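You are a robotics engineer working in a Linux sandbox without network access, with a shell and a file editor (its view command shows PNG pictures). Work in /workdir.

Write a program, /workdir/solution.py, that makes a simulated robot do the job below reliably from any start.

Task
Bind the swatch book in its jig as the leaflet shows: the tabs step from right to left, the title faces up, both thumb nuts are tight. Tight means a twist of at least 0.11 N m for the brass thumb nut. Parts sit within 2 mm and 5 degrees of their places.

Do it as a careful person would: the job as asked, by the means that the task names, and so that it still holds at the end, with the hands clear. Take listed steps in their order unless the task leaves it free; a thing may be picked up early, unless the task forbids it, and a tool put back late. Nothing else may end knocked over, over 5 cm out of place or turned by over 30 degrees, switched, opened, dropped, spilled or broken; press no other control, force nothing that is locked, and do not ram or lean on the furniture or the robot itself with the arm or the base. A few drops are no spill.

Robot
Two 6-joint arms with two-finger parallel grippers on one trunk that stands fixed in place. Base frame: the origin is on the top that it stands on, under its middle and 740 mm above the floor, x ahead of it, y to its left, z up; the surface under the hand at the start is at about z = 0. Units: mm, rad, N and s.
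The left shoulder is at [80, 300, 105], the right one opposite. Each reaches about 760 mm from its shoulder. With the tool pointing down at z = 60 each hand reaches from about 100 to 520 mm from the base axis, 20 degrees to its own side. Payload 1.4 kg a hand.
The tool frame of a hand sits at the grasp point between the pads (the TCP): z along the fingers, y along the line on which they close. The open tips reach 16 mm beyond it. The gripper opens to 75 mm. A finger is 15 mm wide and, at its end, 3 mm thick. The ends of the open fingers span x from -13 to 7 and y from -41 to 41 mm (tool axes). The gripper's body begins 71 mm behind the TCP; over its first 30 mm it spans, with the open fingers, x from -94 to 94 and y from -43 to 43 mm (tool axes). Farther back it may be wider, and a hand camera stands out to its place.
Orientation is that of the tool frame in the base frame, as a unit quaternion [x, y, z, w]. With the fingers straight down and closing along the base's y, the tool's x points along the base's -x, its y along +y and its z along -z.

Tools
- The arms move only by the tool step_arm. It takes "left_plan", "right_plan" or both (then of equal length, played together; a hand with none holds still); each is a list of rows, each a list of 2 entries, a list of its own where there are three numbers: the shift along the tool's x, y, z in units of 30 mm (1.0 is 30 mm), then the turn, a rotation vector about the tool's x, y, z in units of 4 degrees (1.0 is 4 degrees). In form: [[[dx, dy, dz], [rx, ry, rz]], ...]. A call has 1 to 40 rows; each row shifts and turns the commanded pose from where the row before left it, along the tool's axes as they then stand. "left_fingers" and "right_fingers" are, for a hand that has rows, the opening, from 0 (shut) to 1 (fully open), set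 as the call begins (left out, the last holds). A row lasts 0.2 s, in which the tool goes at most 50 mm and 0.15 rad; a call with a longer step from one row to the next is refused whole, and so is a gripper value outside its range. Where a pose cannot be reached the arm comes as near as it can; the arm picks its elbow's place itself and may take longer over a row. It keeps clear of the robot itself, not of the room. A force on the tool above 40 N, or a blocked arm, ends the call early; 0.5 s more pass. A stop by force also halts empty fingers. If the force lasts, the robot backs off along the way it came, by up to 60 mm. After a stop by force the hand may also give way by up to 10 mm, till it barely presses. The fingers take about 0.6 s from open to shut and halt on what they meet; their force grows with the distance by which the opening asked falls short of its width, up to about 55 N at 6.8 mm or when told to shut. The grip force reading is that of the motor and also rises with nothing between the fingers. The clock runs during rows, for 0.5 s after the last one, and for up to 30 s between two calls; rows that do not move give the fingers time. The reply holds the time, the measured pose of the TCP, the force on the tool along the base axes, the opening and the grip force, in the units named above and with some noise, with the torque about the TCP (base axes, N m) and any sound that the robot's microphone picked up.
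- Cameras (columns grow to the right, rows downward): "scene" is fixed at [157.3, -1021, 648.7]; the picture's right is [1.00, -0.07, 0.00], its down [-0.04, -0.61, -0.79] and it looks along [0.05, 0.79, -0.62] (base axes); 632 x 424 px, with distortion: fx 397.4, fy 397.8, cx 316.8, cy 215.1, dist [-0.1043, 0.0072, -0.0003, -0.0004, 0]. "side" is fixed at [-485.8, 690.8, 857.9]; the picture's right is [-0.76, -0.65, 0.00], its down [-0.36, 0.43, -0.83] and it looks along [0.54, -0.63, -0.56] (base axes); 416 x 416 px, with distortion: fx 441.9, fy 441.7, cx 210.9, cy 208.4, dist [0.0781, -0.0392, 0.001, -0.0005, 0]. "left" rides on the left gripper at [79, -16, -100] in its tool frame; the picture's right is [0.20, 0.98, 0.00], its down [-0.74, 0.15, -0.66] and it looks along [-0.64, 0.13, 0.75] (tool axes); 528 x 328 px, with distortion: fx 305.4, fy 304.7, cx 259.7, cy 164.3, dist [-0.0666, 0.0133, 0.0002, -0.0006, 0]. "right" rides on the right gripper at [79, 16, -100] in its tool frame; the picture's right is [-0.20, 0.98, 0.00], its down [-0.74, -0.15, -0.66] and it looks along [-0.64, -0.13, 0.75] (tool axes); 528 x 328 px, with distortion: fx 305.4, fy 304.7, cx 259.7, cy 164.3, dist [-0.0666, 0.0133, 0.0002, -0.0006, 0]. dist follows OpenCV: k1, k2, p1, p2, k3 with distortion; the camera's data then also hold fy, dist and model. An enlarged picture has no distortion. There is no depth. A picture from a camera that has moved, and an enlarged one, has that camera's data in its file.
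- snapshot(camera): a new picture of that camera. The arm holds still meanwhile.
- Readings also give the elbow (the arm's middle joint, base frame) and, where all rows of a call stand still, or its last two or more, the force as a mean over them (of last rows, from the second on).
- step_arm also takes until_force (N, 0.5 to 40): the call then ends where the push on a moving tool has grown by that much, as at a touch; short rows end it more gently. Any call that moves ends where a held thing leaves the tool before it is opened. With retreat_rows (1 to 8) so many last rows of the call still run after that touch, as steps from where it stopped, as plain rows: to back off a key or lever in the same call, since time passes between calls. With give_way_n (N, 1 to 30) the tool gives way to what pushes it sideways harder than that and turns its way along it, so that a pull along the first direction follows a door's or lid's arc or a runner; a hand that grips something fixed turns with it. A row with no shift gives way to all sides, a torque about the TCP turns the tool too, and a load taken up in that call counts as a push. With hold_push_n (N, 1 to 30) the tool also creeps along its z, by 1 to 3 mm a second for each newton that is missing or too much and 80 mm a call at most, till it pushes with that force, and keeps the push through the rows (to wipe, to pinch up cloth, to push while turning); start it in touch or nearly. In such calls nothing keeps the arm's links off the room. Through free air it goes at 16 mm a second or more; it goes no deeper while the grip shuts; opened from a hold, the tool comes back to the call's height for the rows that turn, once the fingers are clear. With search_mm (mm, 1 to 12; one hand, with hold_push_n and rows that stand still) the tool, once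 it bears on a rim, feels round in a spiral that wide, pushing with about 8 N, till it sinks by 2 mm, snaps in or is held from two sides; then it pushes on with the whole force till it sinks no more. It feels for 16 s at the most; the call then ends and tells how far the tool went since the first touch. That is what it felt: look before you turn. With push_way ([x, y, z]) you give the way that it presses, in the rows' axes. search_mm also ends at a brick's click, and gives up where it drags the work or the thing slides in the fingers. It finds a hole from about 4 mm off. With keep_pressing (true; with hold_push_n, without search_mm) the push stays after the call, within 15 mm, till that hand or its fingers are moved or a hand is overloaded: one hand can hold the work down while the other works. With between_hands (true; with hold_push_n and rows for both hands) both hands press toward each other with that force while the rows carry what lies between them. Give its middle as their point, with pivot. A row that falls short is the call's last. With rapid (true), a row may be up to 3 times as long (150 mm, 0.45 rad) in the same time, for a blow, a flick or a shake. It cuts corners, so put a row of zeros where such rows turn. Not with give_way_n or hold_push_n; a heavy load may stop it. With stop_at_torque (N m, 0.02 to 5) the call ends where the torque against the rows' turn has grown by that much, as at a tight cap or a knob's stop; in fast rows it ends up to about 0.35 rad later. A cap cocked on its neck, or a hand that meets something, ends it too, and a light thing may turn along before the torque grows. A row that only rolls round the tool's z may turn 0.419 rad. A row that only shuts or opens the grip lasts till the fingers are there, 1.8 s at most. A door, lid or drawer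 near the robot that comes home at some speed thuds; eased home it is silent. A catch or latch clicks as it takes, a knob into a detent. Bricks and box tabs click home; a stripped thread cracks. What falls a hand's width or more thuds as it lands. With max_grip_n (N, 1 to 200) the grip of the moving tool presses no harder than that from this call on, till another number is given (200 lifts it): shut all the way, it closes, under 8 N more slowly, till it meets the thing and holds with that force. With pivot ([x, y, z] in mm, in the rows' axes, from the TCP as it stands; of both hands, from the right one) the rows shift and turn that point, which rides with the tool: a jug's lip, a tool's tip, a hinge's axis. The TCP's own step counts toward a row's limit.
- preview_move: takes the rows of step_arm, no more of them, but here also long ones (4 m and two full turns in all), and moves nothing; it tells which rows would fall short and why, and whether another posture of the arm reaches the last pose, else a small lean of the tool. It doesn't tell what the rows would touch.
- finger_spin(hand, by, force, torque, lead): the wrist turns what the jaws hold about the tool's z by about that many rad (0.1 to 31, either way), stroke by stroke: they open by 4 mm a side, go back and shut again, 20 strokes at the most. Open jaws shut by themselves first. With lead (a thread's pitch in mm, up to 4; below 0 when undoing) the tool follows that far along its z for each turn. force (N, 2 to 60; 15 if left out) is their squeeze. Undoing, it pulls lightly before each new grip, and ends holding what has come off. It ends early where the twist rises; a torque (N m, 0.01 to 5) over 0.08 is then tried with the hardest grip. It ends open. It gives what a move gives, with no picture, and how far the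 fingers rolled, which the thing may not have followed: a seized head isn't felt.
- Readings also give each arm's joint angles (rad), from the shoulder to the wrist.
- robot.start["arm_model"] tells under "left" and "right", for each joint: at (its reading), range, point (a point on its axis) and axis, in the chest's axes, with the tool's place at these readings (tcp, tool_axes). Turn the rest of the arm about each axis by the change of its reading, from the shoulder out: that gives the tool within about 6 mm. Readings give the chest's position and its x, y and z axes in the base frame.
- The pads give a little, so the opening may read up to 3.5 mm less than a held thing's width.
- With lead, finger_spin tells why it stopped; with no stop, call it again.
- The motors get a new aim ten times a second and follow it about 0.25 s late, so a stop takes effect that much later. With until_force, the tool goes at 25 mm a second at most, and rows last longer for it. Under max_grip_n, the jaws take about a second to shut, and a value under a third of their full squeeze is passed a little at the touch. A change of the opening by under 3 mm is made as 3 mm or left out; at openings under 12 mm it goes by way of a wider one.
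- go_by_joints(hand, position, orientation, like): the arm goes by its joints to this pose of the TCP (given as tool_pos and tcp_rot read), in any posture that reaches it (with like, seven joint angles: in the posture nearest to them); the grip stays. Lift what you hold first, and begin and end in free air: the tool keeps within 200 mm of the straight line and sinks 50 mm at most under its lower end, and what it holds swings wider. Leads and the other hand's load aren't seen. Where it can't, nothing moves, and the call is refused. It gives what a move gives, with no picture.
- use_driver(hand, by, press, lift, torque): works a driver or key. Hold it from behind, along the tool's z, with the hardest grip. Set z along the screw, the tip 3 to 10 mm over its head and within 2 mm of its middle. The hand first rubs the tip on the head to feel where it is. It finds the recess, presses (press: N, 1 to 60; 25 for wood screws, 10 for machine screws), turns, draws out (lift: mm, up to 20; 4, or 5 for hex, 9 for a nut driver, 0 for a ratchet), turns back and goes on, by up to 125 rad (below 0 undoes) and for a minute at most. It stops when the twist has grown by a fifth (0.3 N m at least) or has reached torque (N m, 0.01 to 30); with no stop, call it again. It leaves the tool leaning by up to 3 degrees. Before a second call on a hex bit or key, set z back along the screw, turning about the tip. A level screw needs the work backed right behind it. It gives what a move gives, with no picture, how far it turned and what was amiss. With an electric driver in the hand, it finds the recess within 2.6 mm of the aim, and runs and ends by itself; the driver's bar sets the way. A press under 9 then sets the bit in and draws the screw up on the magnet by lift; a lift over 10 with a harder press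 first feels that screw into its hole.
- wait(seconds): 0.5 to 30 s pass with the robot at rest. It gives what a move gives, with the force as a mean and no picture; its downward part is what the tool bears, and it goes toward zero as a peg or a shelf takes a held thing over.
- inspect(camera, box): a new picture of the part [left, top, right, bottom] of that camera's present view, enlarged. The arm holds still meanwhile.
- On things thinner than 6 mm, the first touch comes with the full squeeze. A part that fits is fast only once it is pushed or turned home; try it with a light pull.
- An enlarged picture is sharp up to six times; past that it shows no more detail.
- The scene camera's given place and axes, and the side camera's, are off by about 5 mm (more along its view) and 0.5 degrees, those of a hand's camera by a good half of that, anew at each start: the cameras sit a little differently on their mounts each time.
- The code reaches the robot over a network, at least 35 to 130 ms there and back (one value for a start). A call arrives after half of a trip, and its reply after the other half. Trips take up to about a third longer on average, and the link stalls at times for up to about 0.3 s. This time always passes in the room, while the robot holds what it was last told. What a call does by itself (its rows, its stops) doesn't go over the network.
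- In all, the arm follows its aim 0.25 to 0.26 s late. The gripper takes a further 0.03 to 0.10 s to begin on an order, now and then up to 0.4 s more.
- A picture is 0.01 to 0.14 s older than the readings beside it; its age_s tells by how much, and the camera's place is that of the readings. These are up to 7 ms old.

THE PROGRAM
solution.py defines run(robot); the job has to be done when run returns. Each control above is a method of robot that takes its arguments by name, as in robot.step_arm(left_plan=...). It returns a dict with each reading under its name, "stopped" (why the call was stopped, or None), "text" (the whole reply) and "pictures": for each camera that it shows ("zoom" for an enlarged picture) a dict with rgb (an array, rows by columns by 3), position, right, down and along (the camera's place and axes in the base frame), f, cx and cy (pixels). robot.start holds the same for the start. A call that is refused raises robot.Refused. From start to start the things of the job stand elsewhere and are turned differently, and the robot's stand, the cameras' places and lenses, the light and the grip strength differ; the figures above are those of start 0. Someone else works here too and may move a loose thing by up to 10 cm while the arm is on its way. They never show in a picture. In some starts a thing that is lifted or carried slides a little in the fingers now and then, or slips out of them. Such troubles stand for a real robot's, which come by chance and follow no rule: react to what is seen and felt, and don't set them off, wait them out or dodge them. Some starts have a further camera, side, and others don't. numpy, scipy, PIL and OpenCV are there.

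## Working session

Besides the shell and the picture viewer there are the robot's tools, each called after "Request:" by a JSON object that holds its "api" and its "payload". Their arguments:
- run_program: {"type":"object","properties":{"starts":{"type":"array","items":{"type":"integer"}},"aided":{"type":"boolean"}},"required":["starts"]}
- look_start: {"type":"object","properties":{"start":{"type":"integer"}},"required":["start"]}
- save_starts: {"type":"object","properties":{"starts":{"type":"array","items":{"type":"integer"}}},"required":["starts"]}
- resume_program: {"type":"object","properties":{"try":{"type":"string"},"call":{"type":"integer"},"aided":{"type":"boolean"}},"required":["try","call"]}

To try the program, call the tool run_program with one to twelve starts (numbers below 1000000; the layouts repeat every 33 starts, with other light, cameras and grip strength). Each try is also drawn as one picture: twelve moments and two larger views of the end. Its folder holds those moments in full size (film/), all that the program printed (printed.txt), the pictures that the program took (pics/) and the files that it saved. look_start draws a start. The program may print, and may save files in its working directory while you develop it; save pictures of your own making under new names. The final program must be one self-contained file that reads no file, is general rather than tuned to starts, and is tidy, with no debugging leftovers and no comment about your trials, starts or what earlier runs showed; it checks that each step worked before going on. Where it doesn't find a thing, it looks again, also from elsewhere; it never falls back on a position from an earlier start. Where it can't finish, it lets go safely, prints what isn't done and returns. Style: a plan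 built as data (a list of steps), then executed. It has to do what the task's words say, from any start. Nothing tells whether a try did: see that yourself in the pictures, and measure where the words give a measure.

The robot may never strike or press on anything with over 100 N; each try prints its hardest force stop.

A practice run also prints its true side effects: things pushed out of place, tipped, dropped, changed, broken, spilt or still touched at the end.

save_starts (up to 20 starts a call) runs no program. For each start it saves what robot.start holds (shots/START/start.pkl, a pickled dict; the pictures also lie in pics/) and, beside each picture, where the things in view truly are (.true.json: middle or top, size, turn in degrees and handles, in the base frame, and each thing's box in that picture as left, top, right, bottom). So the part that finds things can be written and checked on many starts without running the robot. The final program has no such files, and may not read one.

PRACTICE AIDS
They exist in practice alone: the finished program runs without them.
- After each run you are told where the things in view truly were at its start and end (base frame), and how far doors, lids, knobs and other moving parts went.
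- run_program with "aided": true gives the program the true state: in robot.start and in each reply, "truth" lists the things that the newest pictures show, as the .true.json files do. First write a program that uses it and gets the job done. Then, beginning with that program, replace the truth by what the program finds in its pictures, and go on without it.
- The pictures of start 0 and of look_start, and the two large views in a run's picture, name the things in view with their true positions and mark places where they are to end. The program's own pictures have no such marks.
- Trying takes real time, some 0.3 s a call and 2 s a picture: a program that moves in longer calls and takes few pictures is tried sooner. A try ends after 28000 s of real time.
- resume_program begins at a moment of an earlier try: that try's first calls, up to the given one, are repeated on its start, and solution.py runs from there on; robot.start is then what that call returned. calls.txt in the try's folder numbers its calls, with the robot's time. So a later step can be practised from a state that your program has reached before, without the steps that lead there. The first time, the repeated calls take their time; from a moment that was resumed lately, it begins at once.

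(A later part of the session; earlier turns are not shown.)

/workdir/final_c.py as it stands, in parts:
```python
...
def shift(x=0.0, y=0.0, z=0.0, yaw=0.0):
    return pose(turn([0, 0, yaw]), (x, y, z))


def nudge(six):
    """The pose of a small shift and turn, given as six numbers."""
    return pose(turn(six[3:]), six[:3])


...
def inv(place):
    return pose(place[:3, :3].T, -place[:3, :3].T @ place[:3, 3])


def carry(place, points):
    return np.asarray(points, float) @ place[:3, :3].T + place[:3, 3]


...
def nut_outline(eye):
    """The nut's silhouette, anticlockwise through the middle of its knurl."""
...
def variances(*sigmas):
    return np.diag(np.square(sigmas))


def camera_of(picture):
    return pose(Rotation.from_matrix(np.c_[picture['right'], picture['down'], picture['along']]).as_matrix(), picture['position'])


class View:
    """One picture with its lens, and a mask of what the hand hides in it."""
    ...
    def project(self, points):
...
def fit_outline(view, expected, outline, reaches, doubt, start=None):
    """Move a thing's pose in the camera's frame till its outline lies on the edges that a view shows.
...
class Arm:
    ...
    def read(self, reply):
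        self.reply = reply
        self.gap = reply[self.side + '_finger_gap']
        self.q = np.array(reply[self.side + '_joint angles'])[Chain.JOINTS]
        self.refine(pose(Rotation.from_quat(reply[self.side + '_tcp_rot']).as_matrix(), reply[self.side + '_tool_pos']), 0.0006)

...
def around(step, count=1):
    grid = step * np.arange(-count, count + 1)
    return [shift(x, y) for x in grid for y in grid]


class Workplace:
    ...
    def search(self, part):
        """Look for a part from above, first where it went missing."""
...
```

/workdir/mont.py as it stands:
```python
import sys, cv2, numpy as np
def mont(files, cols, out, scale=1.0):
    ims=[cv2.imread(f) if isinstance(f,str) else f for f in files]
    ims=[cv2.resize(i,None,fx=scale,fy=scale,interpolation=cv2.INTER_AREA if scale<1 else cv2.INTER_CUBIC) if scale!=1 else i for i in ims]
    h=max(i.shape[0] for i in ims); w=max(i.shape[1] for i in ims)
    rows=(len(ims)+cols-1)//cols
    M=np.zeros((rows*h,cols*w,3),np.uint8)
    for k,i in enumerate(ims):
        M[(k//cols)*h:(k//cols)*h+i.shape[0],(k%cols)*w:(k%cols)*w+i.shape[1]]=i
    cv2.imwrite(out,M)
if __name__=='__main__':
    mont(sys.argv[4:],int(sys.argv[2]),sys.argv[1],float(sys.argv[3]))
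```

View /workdir/v/m.png

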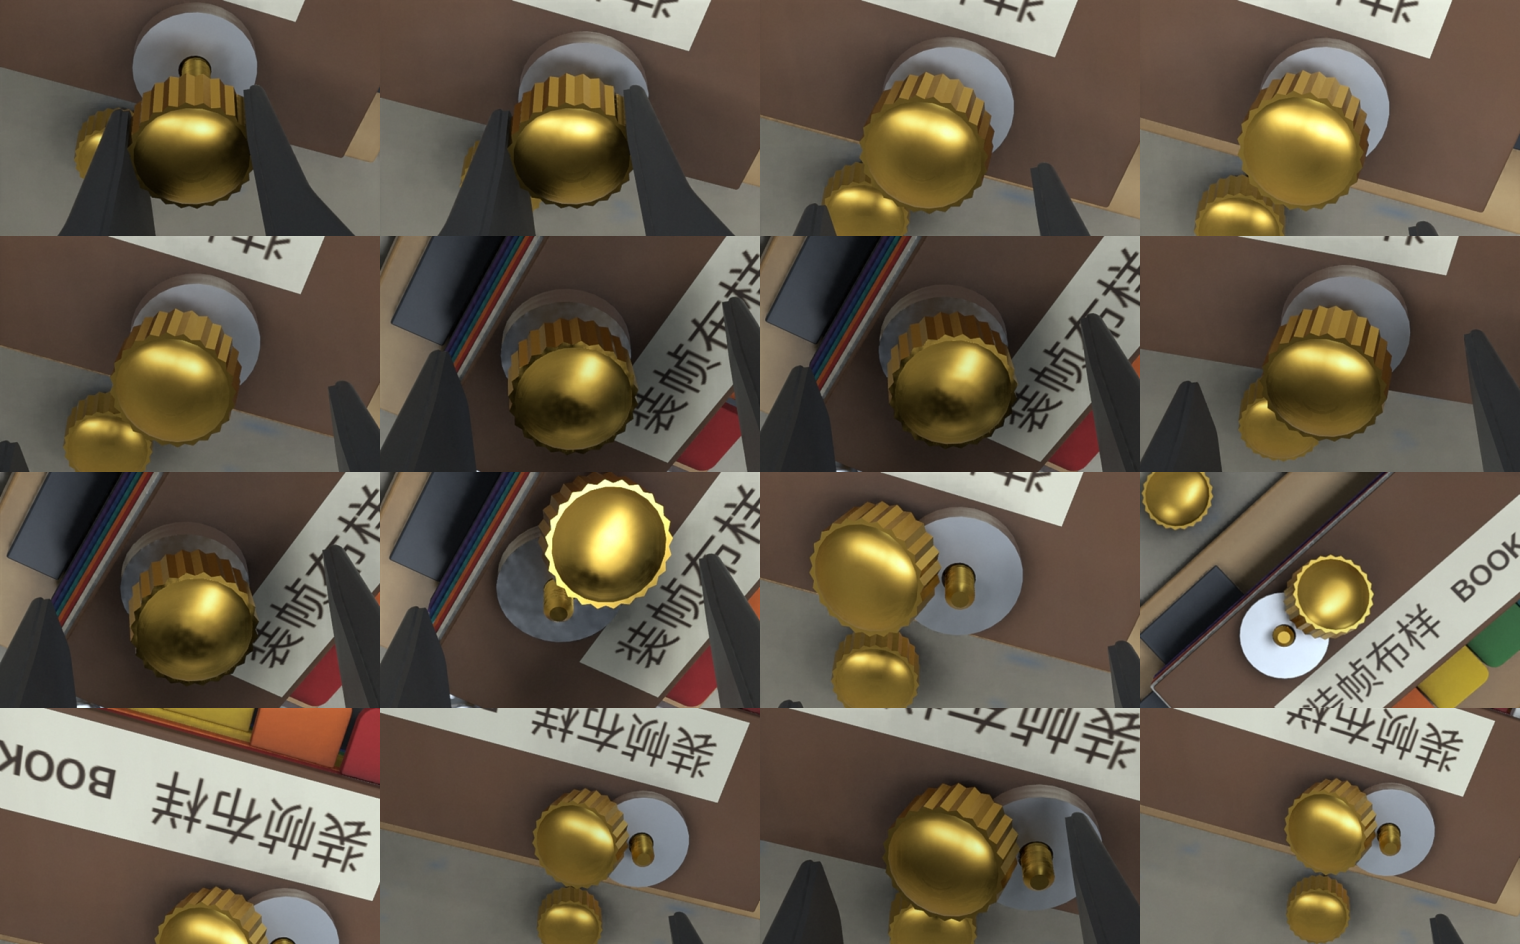

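```bash
cd /workdir; python3 - <<'E'
import glob,re,numpy as np
allm=[]
for f in sorted(glob.glob('runs/0[2-5]*_*/log.txt')):
    L=open(f).read().split('\n'); nut=False
    for i,l in enumerate(L):
        m=re.search(r'(?:CK|route) (\w+ \w+) ',l)
        if m and 'trouble' not in m.group(1) and 'set call' not in m.group(1): nut='nut' in m.group(1)
        if nut and '  on posts' in l:
            try: v=np.array(re.findall(r'-?\d+\.\d*',l.split('on posts')[1])[:4],float)
            except Exception: continue
            d=np.hypot(*v[:2]); allm.append(d)
            if d>1.05:
                nxt=[x.split(None,1)[1][:58] for x in L[i+1:i+16] if 'seated' in x or 'TROUBLE' in x or 'pulled' in x]
                print(f[5:17], '%.2f'%d, l.split('on posts')[1][:52], '|', nxt[:2])
print(len(allm), np.round(np.percentile(allm,[25,50,75,85,90,95]),2))
E
grep -n -A32 "on posts \[0.58 2.78\]" runs/047_start126/log.txt | cut -c1-170
```

```text
030_start0/l 1.13  [-0.1   1.13] 48.8 1.08 [1.7, -1.7, 6.6] | ['seated [ 0.84 -0.01  0.27 -0.64 -0.08  0.12]']
034_start33/ 4.30  [4.15 1.14] 50.57 1.22 [0.7, -0.6, 6.2] | []
034_start33/ 2.07  [0.81 1.91] 47.76 0.53 [3.0, 0.7, 8.0] | ['seated [ 0.51 -0.11  0.19 -0.12  0.21 -0.01]']
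034_start33/ 1.49  [-1.4 -0.5] 49.17 0.61 [-0.1, -0.8, 8.4] | ['seated [ 1.06 -1.11  0.42 -0.28  0.23 -0.18]']
034_start44/ 1.54  [1.41 0.61] 46.9 0.3 [1.8, -0.7, 9.0] | ['seated [ 1.36 -0.44  0.14 -0.09  0.22  0.18]']
034_start45/ 1.19  [ 0.92 -0.75] 48.28 1.46 [3.3, -3.0, 10.4] | ['seated [-0.15 -1.08  0.38  0.16  0.5  -0.04]']
034_start45/ 2.28  [0.21 2.27] 47.33 1.32 [3.9, 2.5, 7.0] | ['seated [ 1.63  0.49 -0.04 -0.12  0.27  0.13]']
034_start54/ 1.49  [0.17 1.48] 49.48 1.17 [3.9, 6.3, 10.8] | ['seated [1.66 0.51 0.21 0.06 0.2  0.11]']
036_start33/ 1.65  [1.57 0.52] 49.11 1.46 [2.2, 0.0, 6.2] | ['TROUBLE first nut 0 the right arm was stopped: stopped in ', 'seated [ 0.35  0.5  -0.68 -0.26 -0.05 -0.07]']
036_start33/ 6.31  [-1.68 -6.08] 45.15 1.95 [-4.0, -1.8, 4.3] | ['seated [ 3.52 -0.91 -1.86  0.41  1.07 -0.23]']
037_start33/ 2.44  [2.35 0.64] 54.45 1.17 [-1.7, -1.6, -4.2] | []
037_start33/ 1.22  [1.12 0.49] 49.89 0.75 [4.5, 1.6, 11.0] | []
037_start33/ 1.46  [1.4  0.43] 56.47 0.93 [-0.4, -1.3, -6.4] | []
037_start33/ 1.22  [0.36 1.17] 49.49 1.36 [2.2, -0.8, 6.6] | []
037_start33/ 1.16  [-0.9  -0.73] 53.5 2.48 [0.9, -1.0, -5.7] | []
037_start33/ 1.19  [1.18 0.16] 48.57 0.44 [0.3, -0.8, 6.7] | []
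042_start69/ 1.77  [ 1.18 -1.32] 50.5 1.27 [1.2, -3.1, 7.2] | ['pulled 3.04 [-1.7, 1.1, -4.4]', 'seated [ 2.01  2.52 -1.17 -0.02 -0.1   0.1 ]']
042_start73/ 3.19  [-1.91 -2.55] 49.78 0.47 [5.5, 0.8, 10.0] | ['pulled -1.03 [-1.4, -1.8, -3.7]', 'TROUBLE first nut 2 the first nut does not show on the pos']
042_start75/ 2.03  [1.76 1.02] 48.42 1.67 [1.8, -0.2, 8.4] | ['seated [-0.13 -0.21  0.84  0.23 -0.09 -0.07]']
042_start93/ 3.03  [-2.95  0.7 ] 49.14 0.6 [3.7, -2.1, 9.8] | ['pulled -3.26 [-1.6, 1.0, -2.8]']
042_start93/ 1.14  [ 0.82 -0.79] 47.26 1.59 [1.6, -2.1, 6.8] | ['seated [-0.09  0.59 -0.72  0.21 -0.13  0.07]']
045_start69/ 1.21  [-1.06  0.59] 49.26 0.25 [1.3, -0.9, 9.0] | ['seated [-0.75  0.4   0.92  0.1  -0.14 -0.01]', 'seated [-0.38 -0.11 -0.28  0.11  0.05 -0.04]']
046_start69/ 1.06  [-0.82 -0.67] 49.75 0.49 [2.4, 0.5, 5.9] | ['seated [ 1.28 -0.49  0.99  0.21 -0.12 -0.01]', 'seated [-0.31 -0.1  -0.83  0.11 -0.08 -0.02]']
047_start102 1.08  [-0.92 -0.56] 49.64 0.8 [0.9, 0.3, 6.0] | ['seated [ 1.65  0.06  1.54  0.05 -0.09 -0.08]', 'seated [ 0.23 -0.25 -0.37  0.09 -0.17 -0.05]']
047_start110 3.01  [ 1.39 -2.67] 53.44 9.14 [3.7, -7.9, 3.9] | ['pulled -1.94 3.53 -4.49 [0.5, 1.2, -4.6]', 'TROUBLE second nut 1 the posts are not clear to see']
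047_start126 2.84  [0.58 2.78] 48.78 3.27 [1.1, -0.3, 4.1] | ['pulled 2.72 2.47 0.08 [3.3, -0.3, -5.7]', 'TROUBLE first nut 0 the book is not clear to see']
048_start112 1.39  [-1.37  0.24] 49.51 1.67 [5.4, 6.8, 6.9] | ['seated [ 1.61 -1.16  0.33  0.05  0.04  0.12]', 'seated [ 0.09 -0.74  0.54  0.05  0.08  0.14]']
87 [0.42 0.68 1.17 1.49 2.05 2.96]
586:167   on posts [0.58 2.78] 48.78 3.27 [1.1, -0.3, 4.1]
587-167   hold [0.93 0.2  0.2  0.4  0.06 0.  ] 0.88 44 18.2
588-167   track top of the stack [-4.82  1.21  0.31 -0.41 -0.11  0.86] 0.61 81 s10 sd [3.96 3.75 4.79] [0.41 0.72 0.26] 2 False
589-168   pulled 2.72 2.47 0.08 [3.3, -0.3, -5.7]
590-168   lookout [ 8 -8] [18.98 19.87 16.69 21.68] 1.2
591-168   hold [-0.23  0.1  -0.4   0.21 -0.71 -0.  ] 0.90 44 18.2
592-168   track top of the stack [-11.34  17.78  -5.07  -0.92  -0.16   2.14] 0.72 87 s82 sd [4.34 4.16 4.94] [1.75 1.34 0.74] 3 False
593-169   hold [-0.16  0.05  0.04 -0.08  0.41  0.  ] 0.90 44 18.2
594-169   track top of the stack [-14.54  18.86  -5.99  -1.03  -0.21   1.99] 0.78 94 s47 sd [6.54 6.31 7.22] [2.17 1.62 0.89] 4 False
595-170 TROUBLE first nut 0 the book is not clear to see
596-170 CK trouble call 623 t 1188.4
597-170 CK first nut call 625 t 1194.0
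598-170 route first nut [507.95  -2.05  -0.03   0.01  -0.03 -19.21] right x8 yaw2 tilt48 roll-1 [392. -44.   0.] t 1194.0
599-170   hold [-0.4   0.09 -0.03  0.29  0.34  0.  ] 0.94 46 18.2
600-170      sink 43.09 [11.22  8.5  48.54] 5.45 [-1.6, 1.4, 4.6]
601-170      sink 42.54 [11.7   9.16 48.  ] 10.92 [-0.6, 1.8, 6.8]
602-170   set [-36.52  -0.52 -13.53] [-0.6, 1.8, 6.8]
603-170 route first nut [ 405.01  -33.61    0.     -0.     -0.   -141.71] right x0 yaw0 tilt8 roll0 None t 1205.5
604-170   track first nut [10.03 -0.9  43.99  0.37  1.63  0.7 ] 0.94 45 s41 sd [7.95 8.19 7.66] [0.47 0.13 0.77] 4 False
605-171   track first nut [-2.68 -1.07 -3.89 -0.09 -4.14 -0.69] 0.98 82 s24 sd [1.22 1.06 1.2 ] [0.31 0.11 0.29] 1 True
606-172   track first nut [ 0.32 -0.24 -0.1   0.25 -0.63 -0.17] 0.98 82 s1 sd [0.83 0.94 0.97] [0.26 0.09 0.27] 1 True
607-173   track first nut [ 0.25 -0.02 -0.02  0.18 -0.42 -0.01] 0.99 83 s1 sd [0.55 0.6  0.64] [0.24 0.08 0.25] 1 True
608-174      sink 2.67 [ 0.16 -0.35  2.94] 0.27 [1.4, -0.1, 3.0]
609-174      sink 0.44 [ 0.13  0.19 -0.87] 0 [-0.6, -1.3, 2.8]
610-174   down [-0.58  0.06 -2.57] [-0.6, -1.3, 2.8] [406.19 -27.13  12.04]
611-174   gap 18.4
612-174   lookout [48 12] [16.21 18.4  43.6  17.98] 7.25
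613-174   hold [ 0.43 -0.07  0.4   0.25 -0.16 -0.  ] 1.00 41 18.2
614-174   track top of the stack [ 9.13 -6.04 -4.65 -0.71 -0.97 -1.53] 0.55 54 s23 sd [5.17 5.52 1.18] [0.65 0.38 0.5 ] 3 False
615-175   hold [ 0.18  0.    0.16  0.15 -0.37  0.  ] 1.00 41 18.2
616-175   track top of the stack [16.9  -6.49 -4.7  -1.29 -1.25 -1.45] 0.75 67 s9 sd [7.   7.34 4.74] [0.55 0.45 0.57] 4 True
617-176   track top of the stack [-0.46  0.02 -0.14 -0.09 -0.17 -0.07] 0.69 40 s0 sd [1.24 1.22 1.25] [0.44 0.33 0.5 ] 1 False
618-177   track posts [-0.78 -0.92  0.19  0.05 -0.08  0.24] 0.25 8 s1 sd [1.38 1.36 1.25] [0.84 0.79 1.04] 1 False
```

```bash
cd /workdir; cat src/p4.py; sed -n 110,266p src/p2.py
```

```text
# ---------------------------------------------------------------- the things and the map

class Thing:
    """A part or a fixture. Its place is None till it has been found."""

    def __init__(self, name, kind, size, outline=None, tab=None):
        self.name, self.kind, self.size, self.outline, self.tab = name, kind, np.array(size, float), outline, tab
        self.place = self.missed_at = self.slat = None
        self.loose = kind != 'fixture'
        self.round = kind in ('washer', 'nut')
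        self.support = SLAT_TOP if kind in ('board', 'washer') else 0.0

    def lose(self, place):
        self.place, self.missed_at, self.loose = None, place, True

    def covers(self, points, margin=0):
        """Which points of the room lie over it, or within a margin of it."""
        return (np.abs(carry(inv(self.place), points)[..., :2]) < self.size[:2] / 2 + margin).all(-1)

    @property
    def corners(self):
        return carry(self.place, box_corners(-self.size / 2, self.size / 2))[:, :2].astype(np.float32)

    def solids(self):
        """Convex pieces that cover it."""
        if self.kind != 'board':
            return [np.vstack([arc((0, 0, z), self.size[0] / 2, 16)[:, :3] for z in (0, self.size[2])])]
        body = box_corners(BOARD * (-0.5, -0.5, 0), BOARD * (0.5, 0.5, 1))
        return [body] if self.tab is None else [body, box_corners(*tab_box(self.tab))]


class Map:
    """A Kalman filter over the arms' errors and the places of all things."""

    def __init__(self, arms, things):
        self.slots, end = {}, 0
        for member, size in [(arm, 9) for arm in arms] + [(thing, 6) for thing in things]:
            self.slots[member], end = slice(end, end + size), end + size
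        self.spread = np.zeros((end, end))
        self.last_seen_from = {arm: arm.q for arm in arms}
        for arm in arms:
            self.loosen(arm, [0.03] * 6 + [8, 8, 4])

    def loosen(self, member, sigmas):
        self.spread[self.slots[member], self.slots[member]] += variances(*sigmas)

    def put(self, thing, place, sigmas):
        """Take a thing to be at a new place, give or take so much along and about its axes."""
        thing.place = place
        self.spread[self.slots[thing]] = self.spread[:, self.slots[thing]] = 0
        self.loosen(thing, sigmas)

    def tie(self, thing, other, sigmas):
        """Take a thing to share the frame of another, give or take so much."""
        self.put(thing, other.place, sigmas)
        copy = np.eye(len(self.spread))
        copy[self.slots[thing], self.slots[other]] = np.eye(6)
        self.spread = copy @ self.spread @ copy.T

    def effect(self, view, place, thing=None):
        effect = np.zeros((6, len(self.spread)))
        effect[:, self.slots[view.arm]] = view.arm.sensitivity(view.q, place)
        if thing:
            effect[:, self.slots[thing]] = np.eye(6)
        return effect

    def doubt(self, view, place, thing=None):
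        """The covariance of a pose as that view's camera sees it."""
        moved = min(1.0, np.abs(view.q - self.last_seen_from[view.arm]).max())
        self.last_seen_from[view.arm] = view.q
        self.loosen(view.arm, np.sqrt(moved) * np.repeat([0.004, 0.7], (6, 3)))
        effect = self.effect(view, place, thing)
        play = effect[:, self.slots[view.arm]] * np.repeat([0.0007, 0.1], (6, 3))
        return effect @ self.spread @ effect.T + play @ play.T

    def measure(self, view, thing, reaches, starts):
        """The best fit of a thing in a view, from several starts around its expected pose."""
        expected, doubt = inv(view.camera) @ thing.place, self.doubt(view, thing.place, thing)
        return max((fit_outline(view, expected, thing.outline, reaches, doubt, expected @ start) for start in starts), key=merit)

    def correct(self, effect, doubt, change, spread=0.0):
        gain = self.spread @ effect.T @ np.linalg.inv(doubt)
        self.spread -= gain @ (doubt - spread) @ gain.T
        self.spread = (self.spread + self.spread.T) / 2
        change = gain @ change
        for member, slot in self.slots.items():
            if isinstance(member, Arm):
                member.errors = member.errors + change[slot]
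            elif member.place is not None:
                member.place = member.place @ nudge(change[slot])

    def learn(self, view, thing, fit):
        self.correct(self.effect(view, thing.place, thing), fit.prior, fit.change, fit.spread)
        if thing.loose:
            self.level(thing)

    def level(self, thing):
        """Take a thing to lie flat on the slats or on the table, if it seems to; its usual support is the likelier."""
        effect = np.eye(len(self.spread))[self.slots[thing]][2:5]
        doubt = effect @ self.spread @ effect.T + variances(0.2, 0.002, 0.002)
        misses = [offset(inv(thing.place) @ levelled(thing.place, z))[2:5] for z in (thing.support, SLAT_TOP - thing.support)]
        odds = [miss @ np.linalg.solve(doubt + variances(1.0, 0.02, 0.02), miss) for miss in misses] + np.array([0, 10])
        if odds.min() < 22:
            self.correct(effect, doubt, misses[odds.argmin()])


def surprise(fit):
    return fit.change @ np.linalg.solve(fit.prior, fit.change)


def merit(fit):
    return fit.count * fit.share - 0.1 * min(surprise(fit), 100)


# ---------------------------------------------------------------- finding things

TABLE = np.stack(np.meshgrid(np.arange(-40, 760, 2.0), np.arange(-860, 660, 2.0), [0.0], indexing='ij'), -1)[:, :, 0]
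ANYWHERE = (40, 40, 8, 0.08, 0.08, 0.2)


def plain_patches(view, tolerance):
    """The borders, as points of the room, and the masks of the patches of even colour in a view."""
    smooth = cv2.GaussianBlur(np.log(view.image + 25), (0, 0), 1.0)
    slope = np.sqrt((cv2.Sobel(smooth, -1, 1, 0) ** 2 + cv2.Sobel(smooth, -1, 0, 1) ** 2).mean(2)) / 8
    even = (slope < tolerance + 1.5 * np.median(slope)) & (view.hidden == 0)
    _, labels, stats, _ = cv2.connectedComponentsWithStats(even.astype(np.uint8), connectivity=4)
    for label in 1 + np.flatnonzero(stats[1:, cv2.CC_STAT_AREA] > 300):
        mask = (labels == label).astype(np.uint8)
        border = max(cv2.findContours(mask, cv2.RETR_EXTERNAL, cv2.CHAIN_APPROX_SIMPLE)[0], key=len)
        yield view.ground(border, SLAT_TOP)[:, :2].astype(np.float32), mask


def oblong_guesses(view, width):
    """For each patch that may be the top of a board of that width, the poses that the board could have."""
    for tolerance in (0.01, 0.035):
        for border, _ in plain_patches(view, tolerance):
            centre, (long, short), angle = cv2.minAreaRect(border)
            if long < short:
                long, short, angle = short, long, angle + 90
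            if 95 < long < 175 and width - 24 < short < width + 22:
                spare = BOARD[0] - long - 6
                yield [shift(*centre, 0, angle * DEG + flip) @ shift(along, short / 2 + 3 - width / 2)
                       for flip in (0, np.pi) for along in ((0,) if spare < 8 else (-spare / 2, spare / 2))]


def recognise(view, place, boards):
    """Which board has that pose in the camera's frame: the one whose tab, or title, shows there."""
    def tone(xs, ys):
        pixels = view.project(carry(place, [(x, y, BOARD[2]) for x in xs for y in ys]))
        shown = view.shows(pixels)
        return np.median(np.log(view.sample(pixels[shown])[0] + 25), 0) if shown.mean() > 0.5 else np.full(3, np.nan)

    def has_tab(x):
        change = tone(x + np.array((-3.5, 0, 3.5)), (-25, -28, -30)) - body
        return np.linalg.norm(change) < 0.2 and change.std() < 0.028 + 0.13 * body.std()

    body = tone((-65, -55, -25, -10, 10, 25, 55, 65), [9])
    if np.linalg.norm(tone(range(-50, 51, 10), (-19, -12, -6)) - body) > 0.5:
        return next(board for board in boards if board.tab is None)
    matches = [board for board in boards if board.tab is not None and has_tab(board.tab)]
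    return matches[0] if len(matches) == 1 else None


def round_guesses(view, kind):
    """Places for a washer, which is bluer than all around it, or for a nut, which is yellower."""
    z, sign, least = (SLAT_TOP, 1, 0.05) if kind == 'washer' else (0, -1, 0.18)
    pixels = view.pixels(TABLE + (0, 0, z + 5))
    colour = np.log(view.sample(pixels) + 25)
    hue = sign * cv2.GaussianBlur(colour[..., 2] - colour[..., 0], (0, 0), 0.8)
    hue[~view.shows(pixels)] = np.nan
    ways = [np.array([np.cos(angle), np.sin(angle)]) for angle in np.arange(12) * np.pi / 6]
    steps = np.stack([np.roll(hue, np.round(3.3 * way).astype(int), (0, 1)) - np.roll(hue, np.round(8 * way).astype(int), (0, 1))
                      for way in ways])
    score = cv2.GaussianBlur(np.sort(np.nan_to_num(steps), 0)[2], (0, 0), 0.7)
    peaks = np.argwhere((score > least) & (score == cv2.dilate(score, np.ones((11, 11)))))
    return [shift(*TABLE[i, j, :2], z) for i, j in peaks]


def gleams(view, place):
    """Whether the dome of a nut with that pose in the camera's frame has a highlight, which the leaflet's drawing lacks."""
    dome = np.vstack([arc((0, 0, NUT[2]), radius, 6 * radius)[:, :3] for radius in range(1, 8)])
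    pixels = view.project(carry(place, dome))
    shades = view.sample(pixels)[view.sample(pixels, view.yellowness) > 16][:, 1]
    return len(shades) > 40 and np.percentile(shades, 98) > 1.12 * np.percentile(shades, 70)


def shows_post(view, place):
    """Whether the brass of a post fills the hole of a washer with that pose in the camera's frame."""
    def yellowness(*radii):
        points = np.vstack([arc((0, 0, WASHER[2]), radius, 12)[:, :3] for radius in radii])
        return view.sample(view.project(carry(place, points)), view.yellowness)

    return np.percentile(yellowness(0.7, 1.4), 25) > np.median(yellowness(7)) + 29


def bare_table(view):
    """Where a view shows the bare table."""
    mask = np.zeros_like(view.hidden)
    for border, patch in plain_patches(view, 0.025):
        if cv2.contourArea(border) > 25000:
            mask |= patch
    pixels = view.pixels(TABLE)
    return view.shows(pixels) & (view.sample(pixels, mask) > 0)

    return edges[edges[:, 2] < 49]


def stacked(outline, seat):
    """What shows of a board on the stack, in the jig's frame: its top edges, but for those behind the posts."""
    def top_edges(eye):
        eye = eye - seat[:3, 3]
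        edges = outline(eye)
        edges[:, 2] = BOARD[2]
        for hole in HOLES[:, :2]:
            spokes = edges[:, :2] - hole
            edges = edges[(np.linalg.norm(spokes, axis=1) > 4) | (spokes @ unit(eye[:2] - hole) > -1)]
        return edges + np.r_[seat[:3, 3], 0, 0, 0]
    return top_edges


def finger_outline(gap):
    """The ends of both fingers in the tool's frame."""
    one = np.vstack([line((5.83, 2.97, 14), (5.97, 5.69, -2), 12, 0), line((2, 0, 16.26), (-5, 0, 16.26), 6, 0),
                     line((-8.02, 0, 14), (-26.69, 0, -10), 12, 0), line((5.78, 1.4, 16), (5.78, 2.2, 16), 4, 0)])
    one[:, 1] += gap / 2
    return lambda eye: np.vstack([one, one * (1, -1, 1, 1, -1, 1)])


def finger_solids(gap):
    """Convex pieces, in the tool's frame, that cover the fingers and the gripper's body."""
    end = np.array([(6, 0, 16.3), (6, 3, 16), (-7, 0, 16.3), (-7, 3, 16), (6, 0, -3), (6, 6, -3), (-21, 0, -3)], float)
    root = np.array([(6, 0, -3), (6, 6, -3), (-21, 0, -3), (-62, 0, -55), (6, 0, -62), (6, 24, -60), (6, 21, -49),
                     (-62, 14, -62)], float)
    pieces = [(piece + (0, gap / 2, 0)) * (1, side, 1) for piece in (end, root) for side in (-1, 1)]
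    return pieces + [box_corners((-90, -45, -75), (8, 45, -68))]


# ---------------------------------------------------------------- pictures and edge fitting

Fit = namedtuple('Fit', 'place change prior spread share count')


def variances(*sigmas):
    return np.diag(np.square(sigmas))


def camera_of(picture):
    return pose(Rotation.from_matrix(np.c_[picture['right'], picture['down'], picture['along']]).as_matrix(), picture['position'])


class View:
    """One picture with its lens, and a mask of what the hand hides in it."""

    def __init__(self, picture, arm):
        self.arm, self.q = arm, arm.q
        self.image = np.asarray(picture['rgb'], np.float32)
        self.size = np.array(self.image.shape[1::-1])
        self.focal = np.array([picture['f'], picture.get('fy', picture['f'])], float)
        self.centre = np.array([picture['cx'], picture['cy']], float)
        self.lens = np.array(picture.get('dist', np.zeros(5)), float)
        self.hidden = np.zeros(self.image.shape[:2], np.uint8)
        self.hues = 40 * np.log((self.image + 25) / (np.roll(self.image, 1, 2) + 25))
        self.yellowness = 0.7 * (self.hues[..., 0] - self.hues[..., 2])

    @property
    def camera(self):
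        return self.arm.tool_at(self.q) @ self.arm.mount

    def project(self, points):
        depth = np.maximum(points[..., 2], 1.0)
        x, y = points[..., 0] / depth, points[..., 1] / depth
        square = x * x + y * y
        k1, k2, p1, p2, k3 = self.lens
        bounded = np.minimum(square, 1.5)
        gain = 1 + bounded * (k1 + bounded * (k2 + bounded * k3))
        return self.centre + self.focal * np.stack([x * gain + 2 * p1 * x * y + p2 * (bounded + 2 * np.minimum(x * x, 1.5)),
                                                    y * gain + 2 * p2 * x * y + p1 * (bounded + 2 * np.minimum(y * y, 1.5))], -1)

    def ground(self, pixels, z):
        """The points at that height of the room that the pixels show."""
        lens = np.array([[self.focal[0], 0, self.centre[0]], [0, self.focal[1], self.centre[1]], [0, 0, 1]])
        flat = cv2.undistortPoints(np.reshape(pixels, (-1, 1, 2)).astype(float), lens, self.lens)[:, 0]
        camera = self.camera
        rays = np.c_[flat, np.ones(len(flat))] @ camera[:3, :3].T
        return camera[:3, 3] + rays * (z - camera[2, 3]) / np.minimum(rays[:, 2:], -0.05)

    def pixels(self, points):
        """Where points of the room show."""
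        return self.project(carry(inv(self.camera), points))

    def sample(self, pixels, image=None):
        pixels = np.atleast_3d(pixels.T).T.astype(np.float32)
        return cv2.remap(self.image if image is None else image, pixels[..., 0], pixels[..., 1], cv2.INTER_LINEAR,
                         borderMode=cv2.BORDER_REPLICATE)

    def shows(self, pixels):
        inside = ((pixels > 2) & (pixels < self.size - 3)).all(-1)
        return inside & (self.sample(pixels, self.hidden).reshape(inside.shape) == 0)

    def hide(self, solids, margin=1.2):
        """Mask convex solids, given by their corners in the camera's frame, with a margin in mm."""
        for corners in solids:
            hull = cv2.convexHull(np.round(np.clip(self.project(corners), -8000, 8000)).astype(np.int32))
            width = 2 + margin * self.focal[0] / max(corners[:, 2].mean(), 100)
            cv2.fillConvexPoly(self.hidden, hull, 255)
            cv2.polylines(self.hidden, [hull], True, 255, int(2 * width))

    def edges_across(self, image, pixels, normals, reach):
        """Along each normal, where the colour steps and how strongly. In an image of one channel, only falls count."""
        steps = np.arange(-np.ceil(reach) - 3, np.ceil(reach) + 3.01, 0.5)
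        track = pixels[:, None] + steps[None, :, None] * normals[:, None]
        aside = np.c_[-normals[:, 1], normals[:, 0]][:, None]
        profile = sum(self.sample(track + k * aside, image) for k in (-1, 0, 1)) / 3
        taps = np.arange(-4, 5)
        kernel = taps * np.exp(-taps ** 2 / 4.0)
        slope = cv2.filter2D(profile, -1, (2 * kernel / (kernel @ taps)).astype(np.float32)[None])
        slope = np.linalg.norm(slope, axis=2) if slope.ndim == 3 else -slope
        before, here, after = slope[:, 5:-7], slope[:, 6:-6], slope[:, 7:-5]
        peak = (here > before) & (here >= after) & (here > 2.5)
        where = steps[6:-6] + 0.25 * (before - after) / np.minimum(before - 2 * here + after, -1e-6)
        return np.where(peak, where, 1e3), np.where(peak, here, 0)


def fit_outline(view, expected, outline, reaches, doubt, start=None):
    """Move a thing's pose in the camera's frame till its outline lies on the edges that a view shows.

    reaches: how far, in mm, the edges are sought in each round. doubt: the covariance of the expected pose, along
    and about the thing's axes. The result has the new pose, its covariance, and the share and count of the
    outline's visible points that found their edge.
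    """
    place, prior = expected if start is None else start, np.linalg.inv(doubt)
    image = {nut_outline: view.yellowness, posts_outline: view.hues}.get(outline, view.image)
    for reach in reaches:
        edges = outline(inv(place)[:3, 3])
        edges = edges[view.shows(view.project(carry(place, edges[:, :3])))]
        if len(edges) < 6:
            return Fit(expected, np.zeros(6), doubt, doubt, 0.0, 0)
        model = edges[:, :3]
        points = carry(place, model)
        pixels = view.project(points)
        way = unit(view.project(points + 0.1 * edges[:, 3:] @ place[:3, :3].T) - pixels)
        normals = np.c_[-way[:, 1], way[:, 0]]
        scale = view.focal[0] / max(np.median(points[:, 2]), 50)
        wide = max(1.5, reach * scale)
        where, strengths = view.edges_across(image, pixels, normals, wide)
        for _ in range(3):
            points = carry(place, model)
            miss = where - ((view.project(points) - pixels) * normals).sum(1)[:, None]
            best = np.arange(len(miss)), np.argmax(np.minimum(strengths, 15) * np.exp(-2 * (miss / wide) ** 2), 1)
            miss = miss[best]
            weight = np.maximum(0, 1 - (miss / wide) ** 2) ** 2 * np.minimum(strengths[best] / 8, 1)
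            weight /= 0.6 ** 2 + (0.2 * scale) ** 2 + (0.1 * wide) ** 2
            slope = normals * view.focal / points[:, 2:]
            slope = np.c_[slope, -(slope * points[:, :2]).sum(1) / points[:, 2]] @ place[:3, :3]
            jacobian = np.c_[slope, np.cross(model, slope)]
            weight_sum = prior + jacobian.T @ (jacobian * weight[:, None])
            pull = jacobian.T @ (weight * np.clip(miss, -wide, wide)) - prior @ offset(inv(expected) @ place)
            place = place @ nudge(np.linalg.solve(weight_sum, pull))
    found = int((np.abs(miss) < max(0.7, 0.3 * scale)).sum())
    return Fit(place, offset(inv(expected) @ place), doubt, np.linalg.inv(weight_sum), found / len(miss), found)
```

```bash
cd /workdir; cat mk.sh src/dbg.py src/e0.py src/e23.py src/e30.py; grep -n "def levelled" -A8 src/p1.py; grep -n "def lean_of" -A4 src/p1.py;  grep -n "def apart" -A4 src/p1.py
```

```text
cd /workdir/src; cat p1.py p2.py p3.py p4.py p5.py p6.py p7.py p8.py dbg.py $1 > ../solution.py; python3 -m py_compile ../solution.py
import pickle, time
np.set_printoptions(precision=2,suppress=True,linewidth=200)
D6=np.array([1,1,1,1/DEG,1/DEG,1/DEG])
G_,R_=(0,255,0),(0,0,255)
LOG=open('log.txt','w'); NPIC=[0]
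def dbg(*a):
    print(NPIC[0],*[round(float(x),2) if isinstance(x,(float,np.floating)) else x for x in a],file=LOG); LOG.flush()
def pic(name,view,items,s=1.5,keep=None):
    if keep: pickle.dump(dict(png=cv2.imencode('.png',np.dstack([view.image.astype(np.uint8),view.hidden]))[1],focal=view.focal,centre=view.centre,lens=view.lens,expected=keep[0],fit=tuple(keep[1]),name=name),open('k%03d.pkl'%NPIC[0],'wb'))
    im=cv2.resize(view.image[...,::-1].astype(np.uint8),None,fx=s,fy=s,interpolation=cv2.INTER_CUBIC)
    for place,outline,c in items:
        uv=view.project(carry(place,outline(inv(place)[:3,3])[:,:3]))
        for u in uv[view.shows(uv)]: cv2.circle(im,tuple(np.round(((u+.5)*s-.5)*16).astype(int)),14,c,-1,cv2.LINE_AA,4)
    cv2.imwrite('d%03d_%s.jpg'%(NPIC[0],name.replace(' ','')),im); NPIC[0]+=1
def gripstr(g):
    return 'x%.0f yaw%.0f tilt%.0f roll%.0f'%(carry(g,(0,0,16))[0],yaw_of(g)/DEG,-np.arcsin(g[2,0])/DEG,np.arcsin(g[2,1])/DEG)
class Counted:
    def __init__(s,robot,n=0): s._r=robot; s.n=n; s.start=robot.start; s.Refused=robot.Refused
    def __getattr__(s,k):
        f=getattr(s._r,k)
        def call(**a):
            s.n+=1; return f(**a)
        return call
AF='blocked errors sag friction way command mount parked q gap reply'.split()
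def checkpoint(W,tag):
    st=dict(arms=[{k:getattr(a,k) for k in AF} for a in W.arms],things=[(t.place,t.loose,t.missed_at) for t in W.things],spread=W.map.spread,
            top=W.top.place,post=W.posts.place,rests=[(t.size,t.place) for t in W.rests],w={k:getattr(W,k) for k in 'bare extent surveys grip'.split()},arm=W.arms.index(W.arm) if W.arm else None,part=W.things.index(W.part) if W.part else None,n=W.robot.n,tag=tag)
    for a in st['arms']: a['reply']={k:v for k,v in a['reply'].items() if k!='pictures'}
    pickle.dump(st,open('ck_%d.pkl'%W.robot.n,'wb')); dbg('CK',tag,'call',W.robot.n,'t',max(a.reply['time_s'] for a in W.arms))
def restore(robot,plan,folder,n):
    st=pickle.load(open('/workdir/runs/%s/ck_%d.pkl'%(folder,n),'rb'))
    robot=Counted(robot,n); robot.start=pickle.load(open('/workdir/runs/%s/start.pkl'%folder,'rb')); pickle.dump(robot.start,open('start.pkl','wb'))
    W=Binder(robot,[s.part for s in plan])
    for a,d in zip(W.arms,st['arms']): a.__dict__.update(d)
    for t,p in zip(W.things,st['things']): t.place,t.loose,t.missed_at=(*p,None)[:3]
    W.map.spread=st['spread']; W.__dict__.update(st['w']); W.map.last_seen_from={a:a.q for a in W.arms}
    W.arm=None if st['arm'] is None else W.arms[st['arm']]; W.part=None if st['part'] is None else W.things[st['part']]
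    k=sum(not t.loose for t in W.parts[:10]); W.posts.place=st.get('post'); W.top.place=st.get('top')
    if k: W.top.outline=stacked(W.parts[k-1].outline,layer(k-1))
    W.map.spread=np.pad(W.map.spread,(0,120-len(W.map.spread)))
    for size,place in st.get('rests',[]): W.rests.append(Thing('rest','fixture',size)); W.rests[-1].place=place
    if not W.rests and W.jig.place is not None: W.outline_rests()
    return W

ATTEMPTS = 4
def run(robot):
    def when(c): return max(a['reply']['time_s'] for a in pickle.load(open('/workdir/runs/%s/ck_%s.pkl'%(c[0],c[1]),'rb'))['arms'])
    c=min((l.split() for l in open('/workdir/resume.txt')),key=lambda c:abs(when(c)-robot.start['time_s']))
    plan=make_plan(); W=restore(robot,plan,c[0],int(c[1]))
    k=sum(not t.loose for t in W.parts)
    execute(W,plan[k:k+int(c[2])])
def run(robot):
    robot = Counted(robot); pickle.dump(robot.start, open('start.pkl', 'wb'))
    plan = make_plan(); W = Binder(robot, [step.part for step in plan]); W.calibrate()
    execute(W, plan[:12])
57:def levelled(place, z=None):
58-    return shift(place[0, 3], place[1, 3], place[2, 3] if z is None else z, yaw_of(place))
59-
60-
61-def lean_of(place):
62-    return np.arccos(np.clip(place[2, 2], -1, 1))
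63-
64-
65-def apart(one, other):
61:def lean_of(place):
62-    return np.arccos(np.clip(place[2, 2], -1, 1))
63-
64-
65-def apart(one, other):
65:def apart(one, other):
66-    return np.linalg.norm(one[:2, 3] - other[:2, 3])
67-
68-
69-def unit(vectors):
```

```bash
cd /workdir; cat runs/054_start156/pics/695_zoom.json | head -c 700; echo; cat > tn.py <<'E'
import sys,json,cv2,numpy as np,time
sys.path.insert(0,'/workdir')
from final_c import *
from mont import mont
np.set_printoptions(precision=1,suppress=True,linewidth=200)
class A: q=None
def load(f):
    j=json.load(open(f+'.json')); j['rgb']=cv2.imread(f+'.png')[...,::-1]; return View(j,A),camera_of(j)
ims=[]
for s,n in [(156,677),(156,680),(156,682),(156,691),(156,695),(156,706),(156,717),(162,648),(162,650),(162,668),(162,674),(162,684),(162,697),(162,708),(162,722),(162,762)]:
    v,cam=load(f'runs/054_start{s}/pics/{n}_zoom')
    y=cv2.morphologyEx((v.yellowness>np.median(v.yellowness)+14).astype(np.uint8),cv2.MORPH_CLOSE,np.ones((35,35)))
    d=cv2.distanceTransform(y,cv2.DIST_L2,5); r,c=np.unravel_index(d.argmax(),d.shape); z=10*v.focal[0]/d.max()
    p=carry(cam,np.r_[((c,r)-v.centre)/v.focal*z,z])-(0,0,6.5)
    exp=inv(cam)@shift(*p)
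    t=time.time()
    up=max((fit_outline(v,exp,nut_outline,(2.5,1.25,0.8),variances(6,6,6,.03,.03,.01),exp@st) for st in around(2.5,2)),key=merit)
    leans=[shift(z=6.5)@nudge([0,0,0,a,b,0])@shift(z=-6.5) for a in (-.35,0,.35) for b in (-.35,0,.35)]
    fits=sorted((fit_outline(v,exp,nut_outline,(2.5,1.25,0.8),variances(6,6,6,.3,.3,.01),up.place@st) for st in leans),key=merit)[::-1]
    fr=fits[0]
    print(s,n,'up %.2f'%up.share,up.count,(cam@up.place)[:3,3],'free %.2f'%fr.share,fr.count,(cam@fr.place)[:3,3],[( (cam@f.place)[:2,2].round(2).tolist(),f.count) for f in fits[:4]],'%.1fs'%(time.time()-t))
    im=np.ascontiguousarray(v.image[...,::-1].astype(np.uint8))
    for f,c in ((up,(0,0,255)),(fr,(0,255,0))):
        for u in v.project(carry(f.place,nut_outline(inv(f.place)[:3,3])[:,:3])): cv2.circle(im,tuple(np.round(u).astype(int)),1,c,-1)
    a,b=v.project(carry(fr.place,[(0,0,0),(0,0,10.8)])).astype(int); cv2.arrowedLine(im,tuple(a),tuple(b),(255,0,0),2)
    ims.append(im)
mont(ims,4,'v/m.png',0.72)
E
python3 tn.py
```

```text
{"position": [205.0, 58.0, 195.0], "right": [0.6734, 0.7391, -0.0179], "down": [0.5266, -0.4625, 0.7133], "along": [0.5188, -0.4899, -0.7006], "f": 1041.6, "cx": 240.0, "cy": 428.4, "age_s": 0.044}
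156 677 up 0.82 69 [285.2  13.8  35.9] free 0.80 67 [281.5  10.9  42.4] [([0.03, -0.15], 67), ([-0.29, -0.36], 65), ([0.13, 0.14], 64), ([0.04, 0.37], 64)] 0.1s
156 680 up 0.68 57 [280.8   7.2  47. ] free 0.80 67 [281.1   4.6  51.4] [([-0.26, 0.07], 67), ([-0.27, 0.1], 65), ([-0.27, 0.1], 64), ([-0.26, 0.1], 62)] 0.1s
156 682 up 0.75 63 [280.    4.4  52.6] free 0.83 70 [280.5   3.6  52. ] [([-0.12, 0.2], 70), ([-0.12, 0.2], 69), ([-0.12, 0.2], 69), ([-0.12, 0.19], 68)] 0.1s
156 691 up 0.79 66 [282.9  -2.1  44.5] free 0.96 81 [285.1   2.7  51.2] [([-0.37, -0.59], 81), ([-0.54, 0.3], 70), ([0.27, -0.01], 69), ([-0.56, 0.31], 68)] 0.1s
156 695 up 0.57 48 [282.   -6.4  44.8] free 0.90 76 [283.5  -1.2  48.7] [([-0.38, -0.57], 76), ([0.05, 0.08], 53), ([0.05, 0.07], 51), ([0.05, 0.08], 50)] 0.1s
156 706 up 0.54 45 [282.7  -7.2  44.9] free 0.92 77 [284.1  -1.8  49. ] [([-0.39, -0.57], 77), ([-0.04, 0.21], 50), ([0.04, 0.1], 49), ([0.06, 0.06], 49)] 0.1s
156 717 up 0.55 46 [283.1  -7.8  44.5] free 0.88 74 [284.2  -2.1  49.1] [([-0.38, -0.57], 74), ([-0.07, 0.24], 48), ([0.04, 0.1], 48), ([0.05, 0.1], 47)] 0.1s
162 648 up 0.83 70 [ 277.8 -173.8   51. ] free 0.89 75 [ 278.3 -173.3   51.9] [([-0.18, -0.18], 75), ([-0.08, -0.18], 73), ([-0.07, -0.2], 73), ([-0.07, -0.2], 73)] 0.1s
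162 650 up 0.81 68 [ 279.5 -173.3   50.7] free 0.89 75 [ 279.7 -172.6   51. ] [([-0.07, -0.2], 75), ([-0.08, -0.19], 75), ([-0.05, -0.2], 75), ([-0.06, -0.2], 74)] 0.1s
162 668 up 0.87 73 [ 274.9 -173.6   29.1] free 0.95 80 [ 278.7 -173.7   34.5] [([-0.41, -0.27], 80), ([0.18, 0.08], 76), ([0.22, -0.41], 74), ([0.2, -0.4], 73)] 0.1s
162 674 up 0.61 51 [ 282.4 -185.5   40.5] free 0.87 73 [ 281.8 -184.    42.3] [([-0.04, -0.36], 73), ([-0.03, -0.37], 73), ([-0.03, -0.37], 73), ([-0.05, -0.35], 73)] 0.1s
162 684 up 0.61 19 [ 326.2 -166.3  111.9] free 0.86 36 [ 324.2 -172.3   95.9] [([0.46, 0.76], 36), ([-0.41, -0.72], 22), ([0.51, -0.67], 21), ([0.36, 0.69], 20)] 0.1s
162 697 up 0.61 51 [ 281.5 -185.2   41.5] free 0.95 80 [ 281.6 -183.5   42.1] [([-0.03, -0.38], 80), ([-0.03, -0.36], 80), ([-0.02, -0.37], 79), ([-0.01, -0.38], 79)] 0.1s
162 708 up 0.76 64 [ 281.5 -184.4   37.3] free 0.88 74 [ 278.9 -183.7   42.3] [([-0.08, -0.33], 74), ([-0.07, -0.36], 73), ([-0.07, -0.36], 73), ([-0.07, -0.35], 72)] 0.1s
162 722 up 0.71 60 [ 282.5 -184.1   41.9] free 1.00 84 [ 282.4 -182.6   42.8] [([-0.03, -0.37], 84), ([-0.02, -0.38], 84), ([-0.02, -0.38], 83), ([-0.02, -0.38], 82)] 0.1s
162 762 up 0.99 83 [ 280.6 -170.3   49.1] free 1.00 84 [ 281.  -170.1   49.1] [([-0.08, -0.05], 84), ([-0.08, -0.05], 84), ([-0.08, -0.05], 84), ([-0.09, -0.05], 84)] 0.1s
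```

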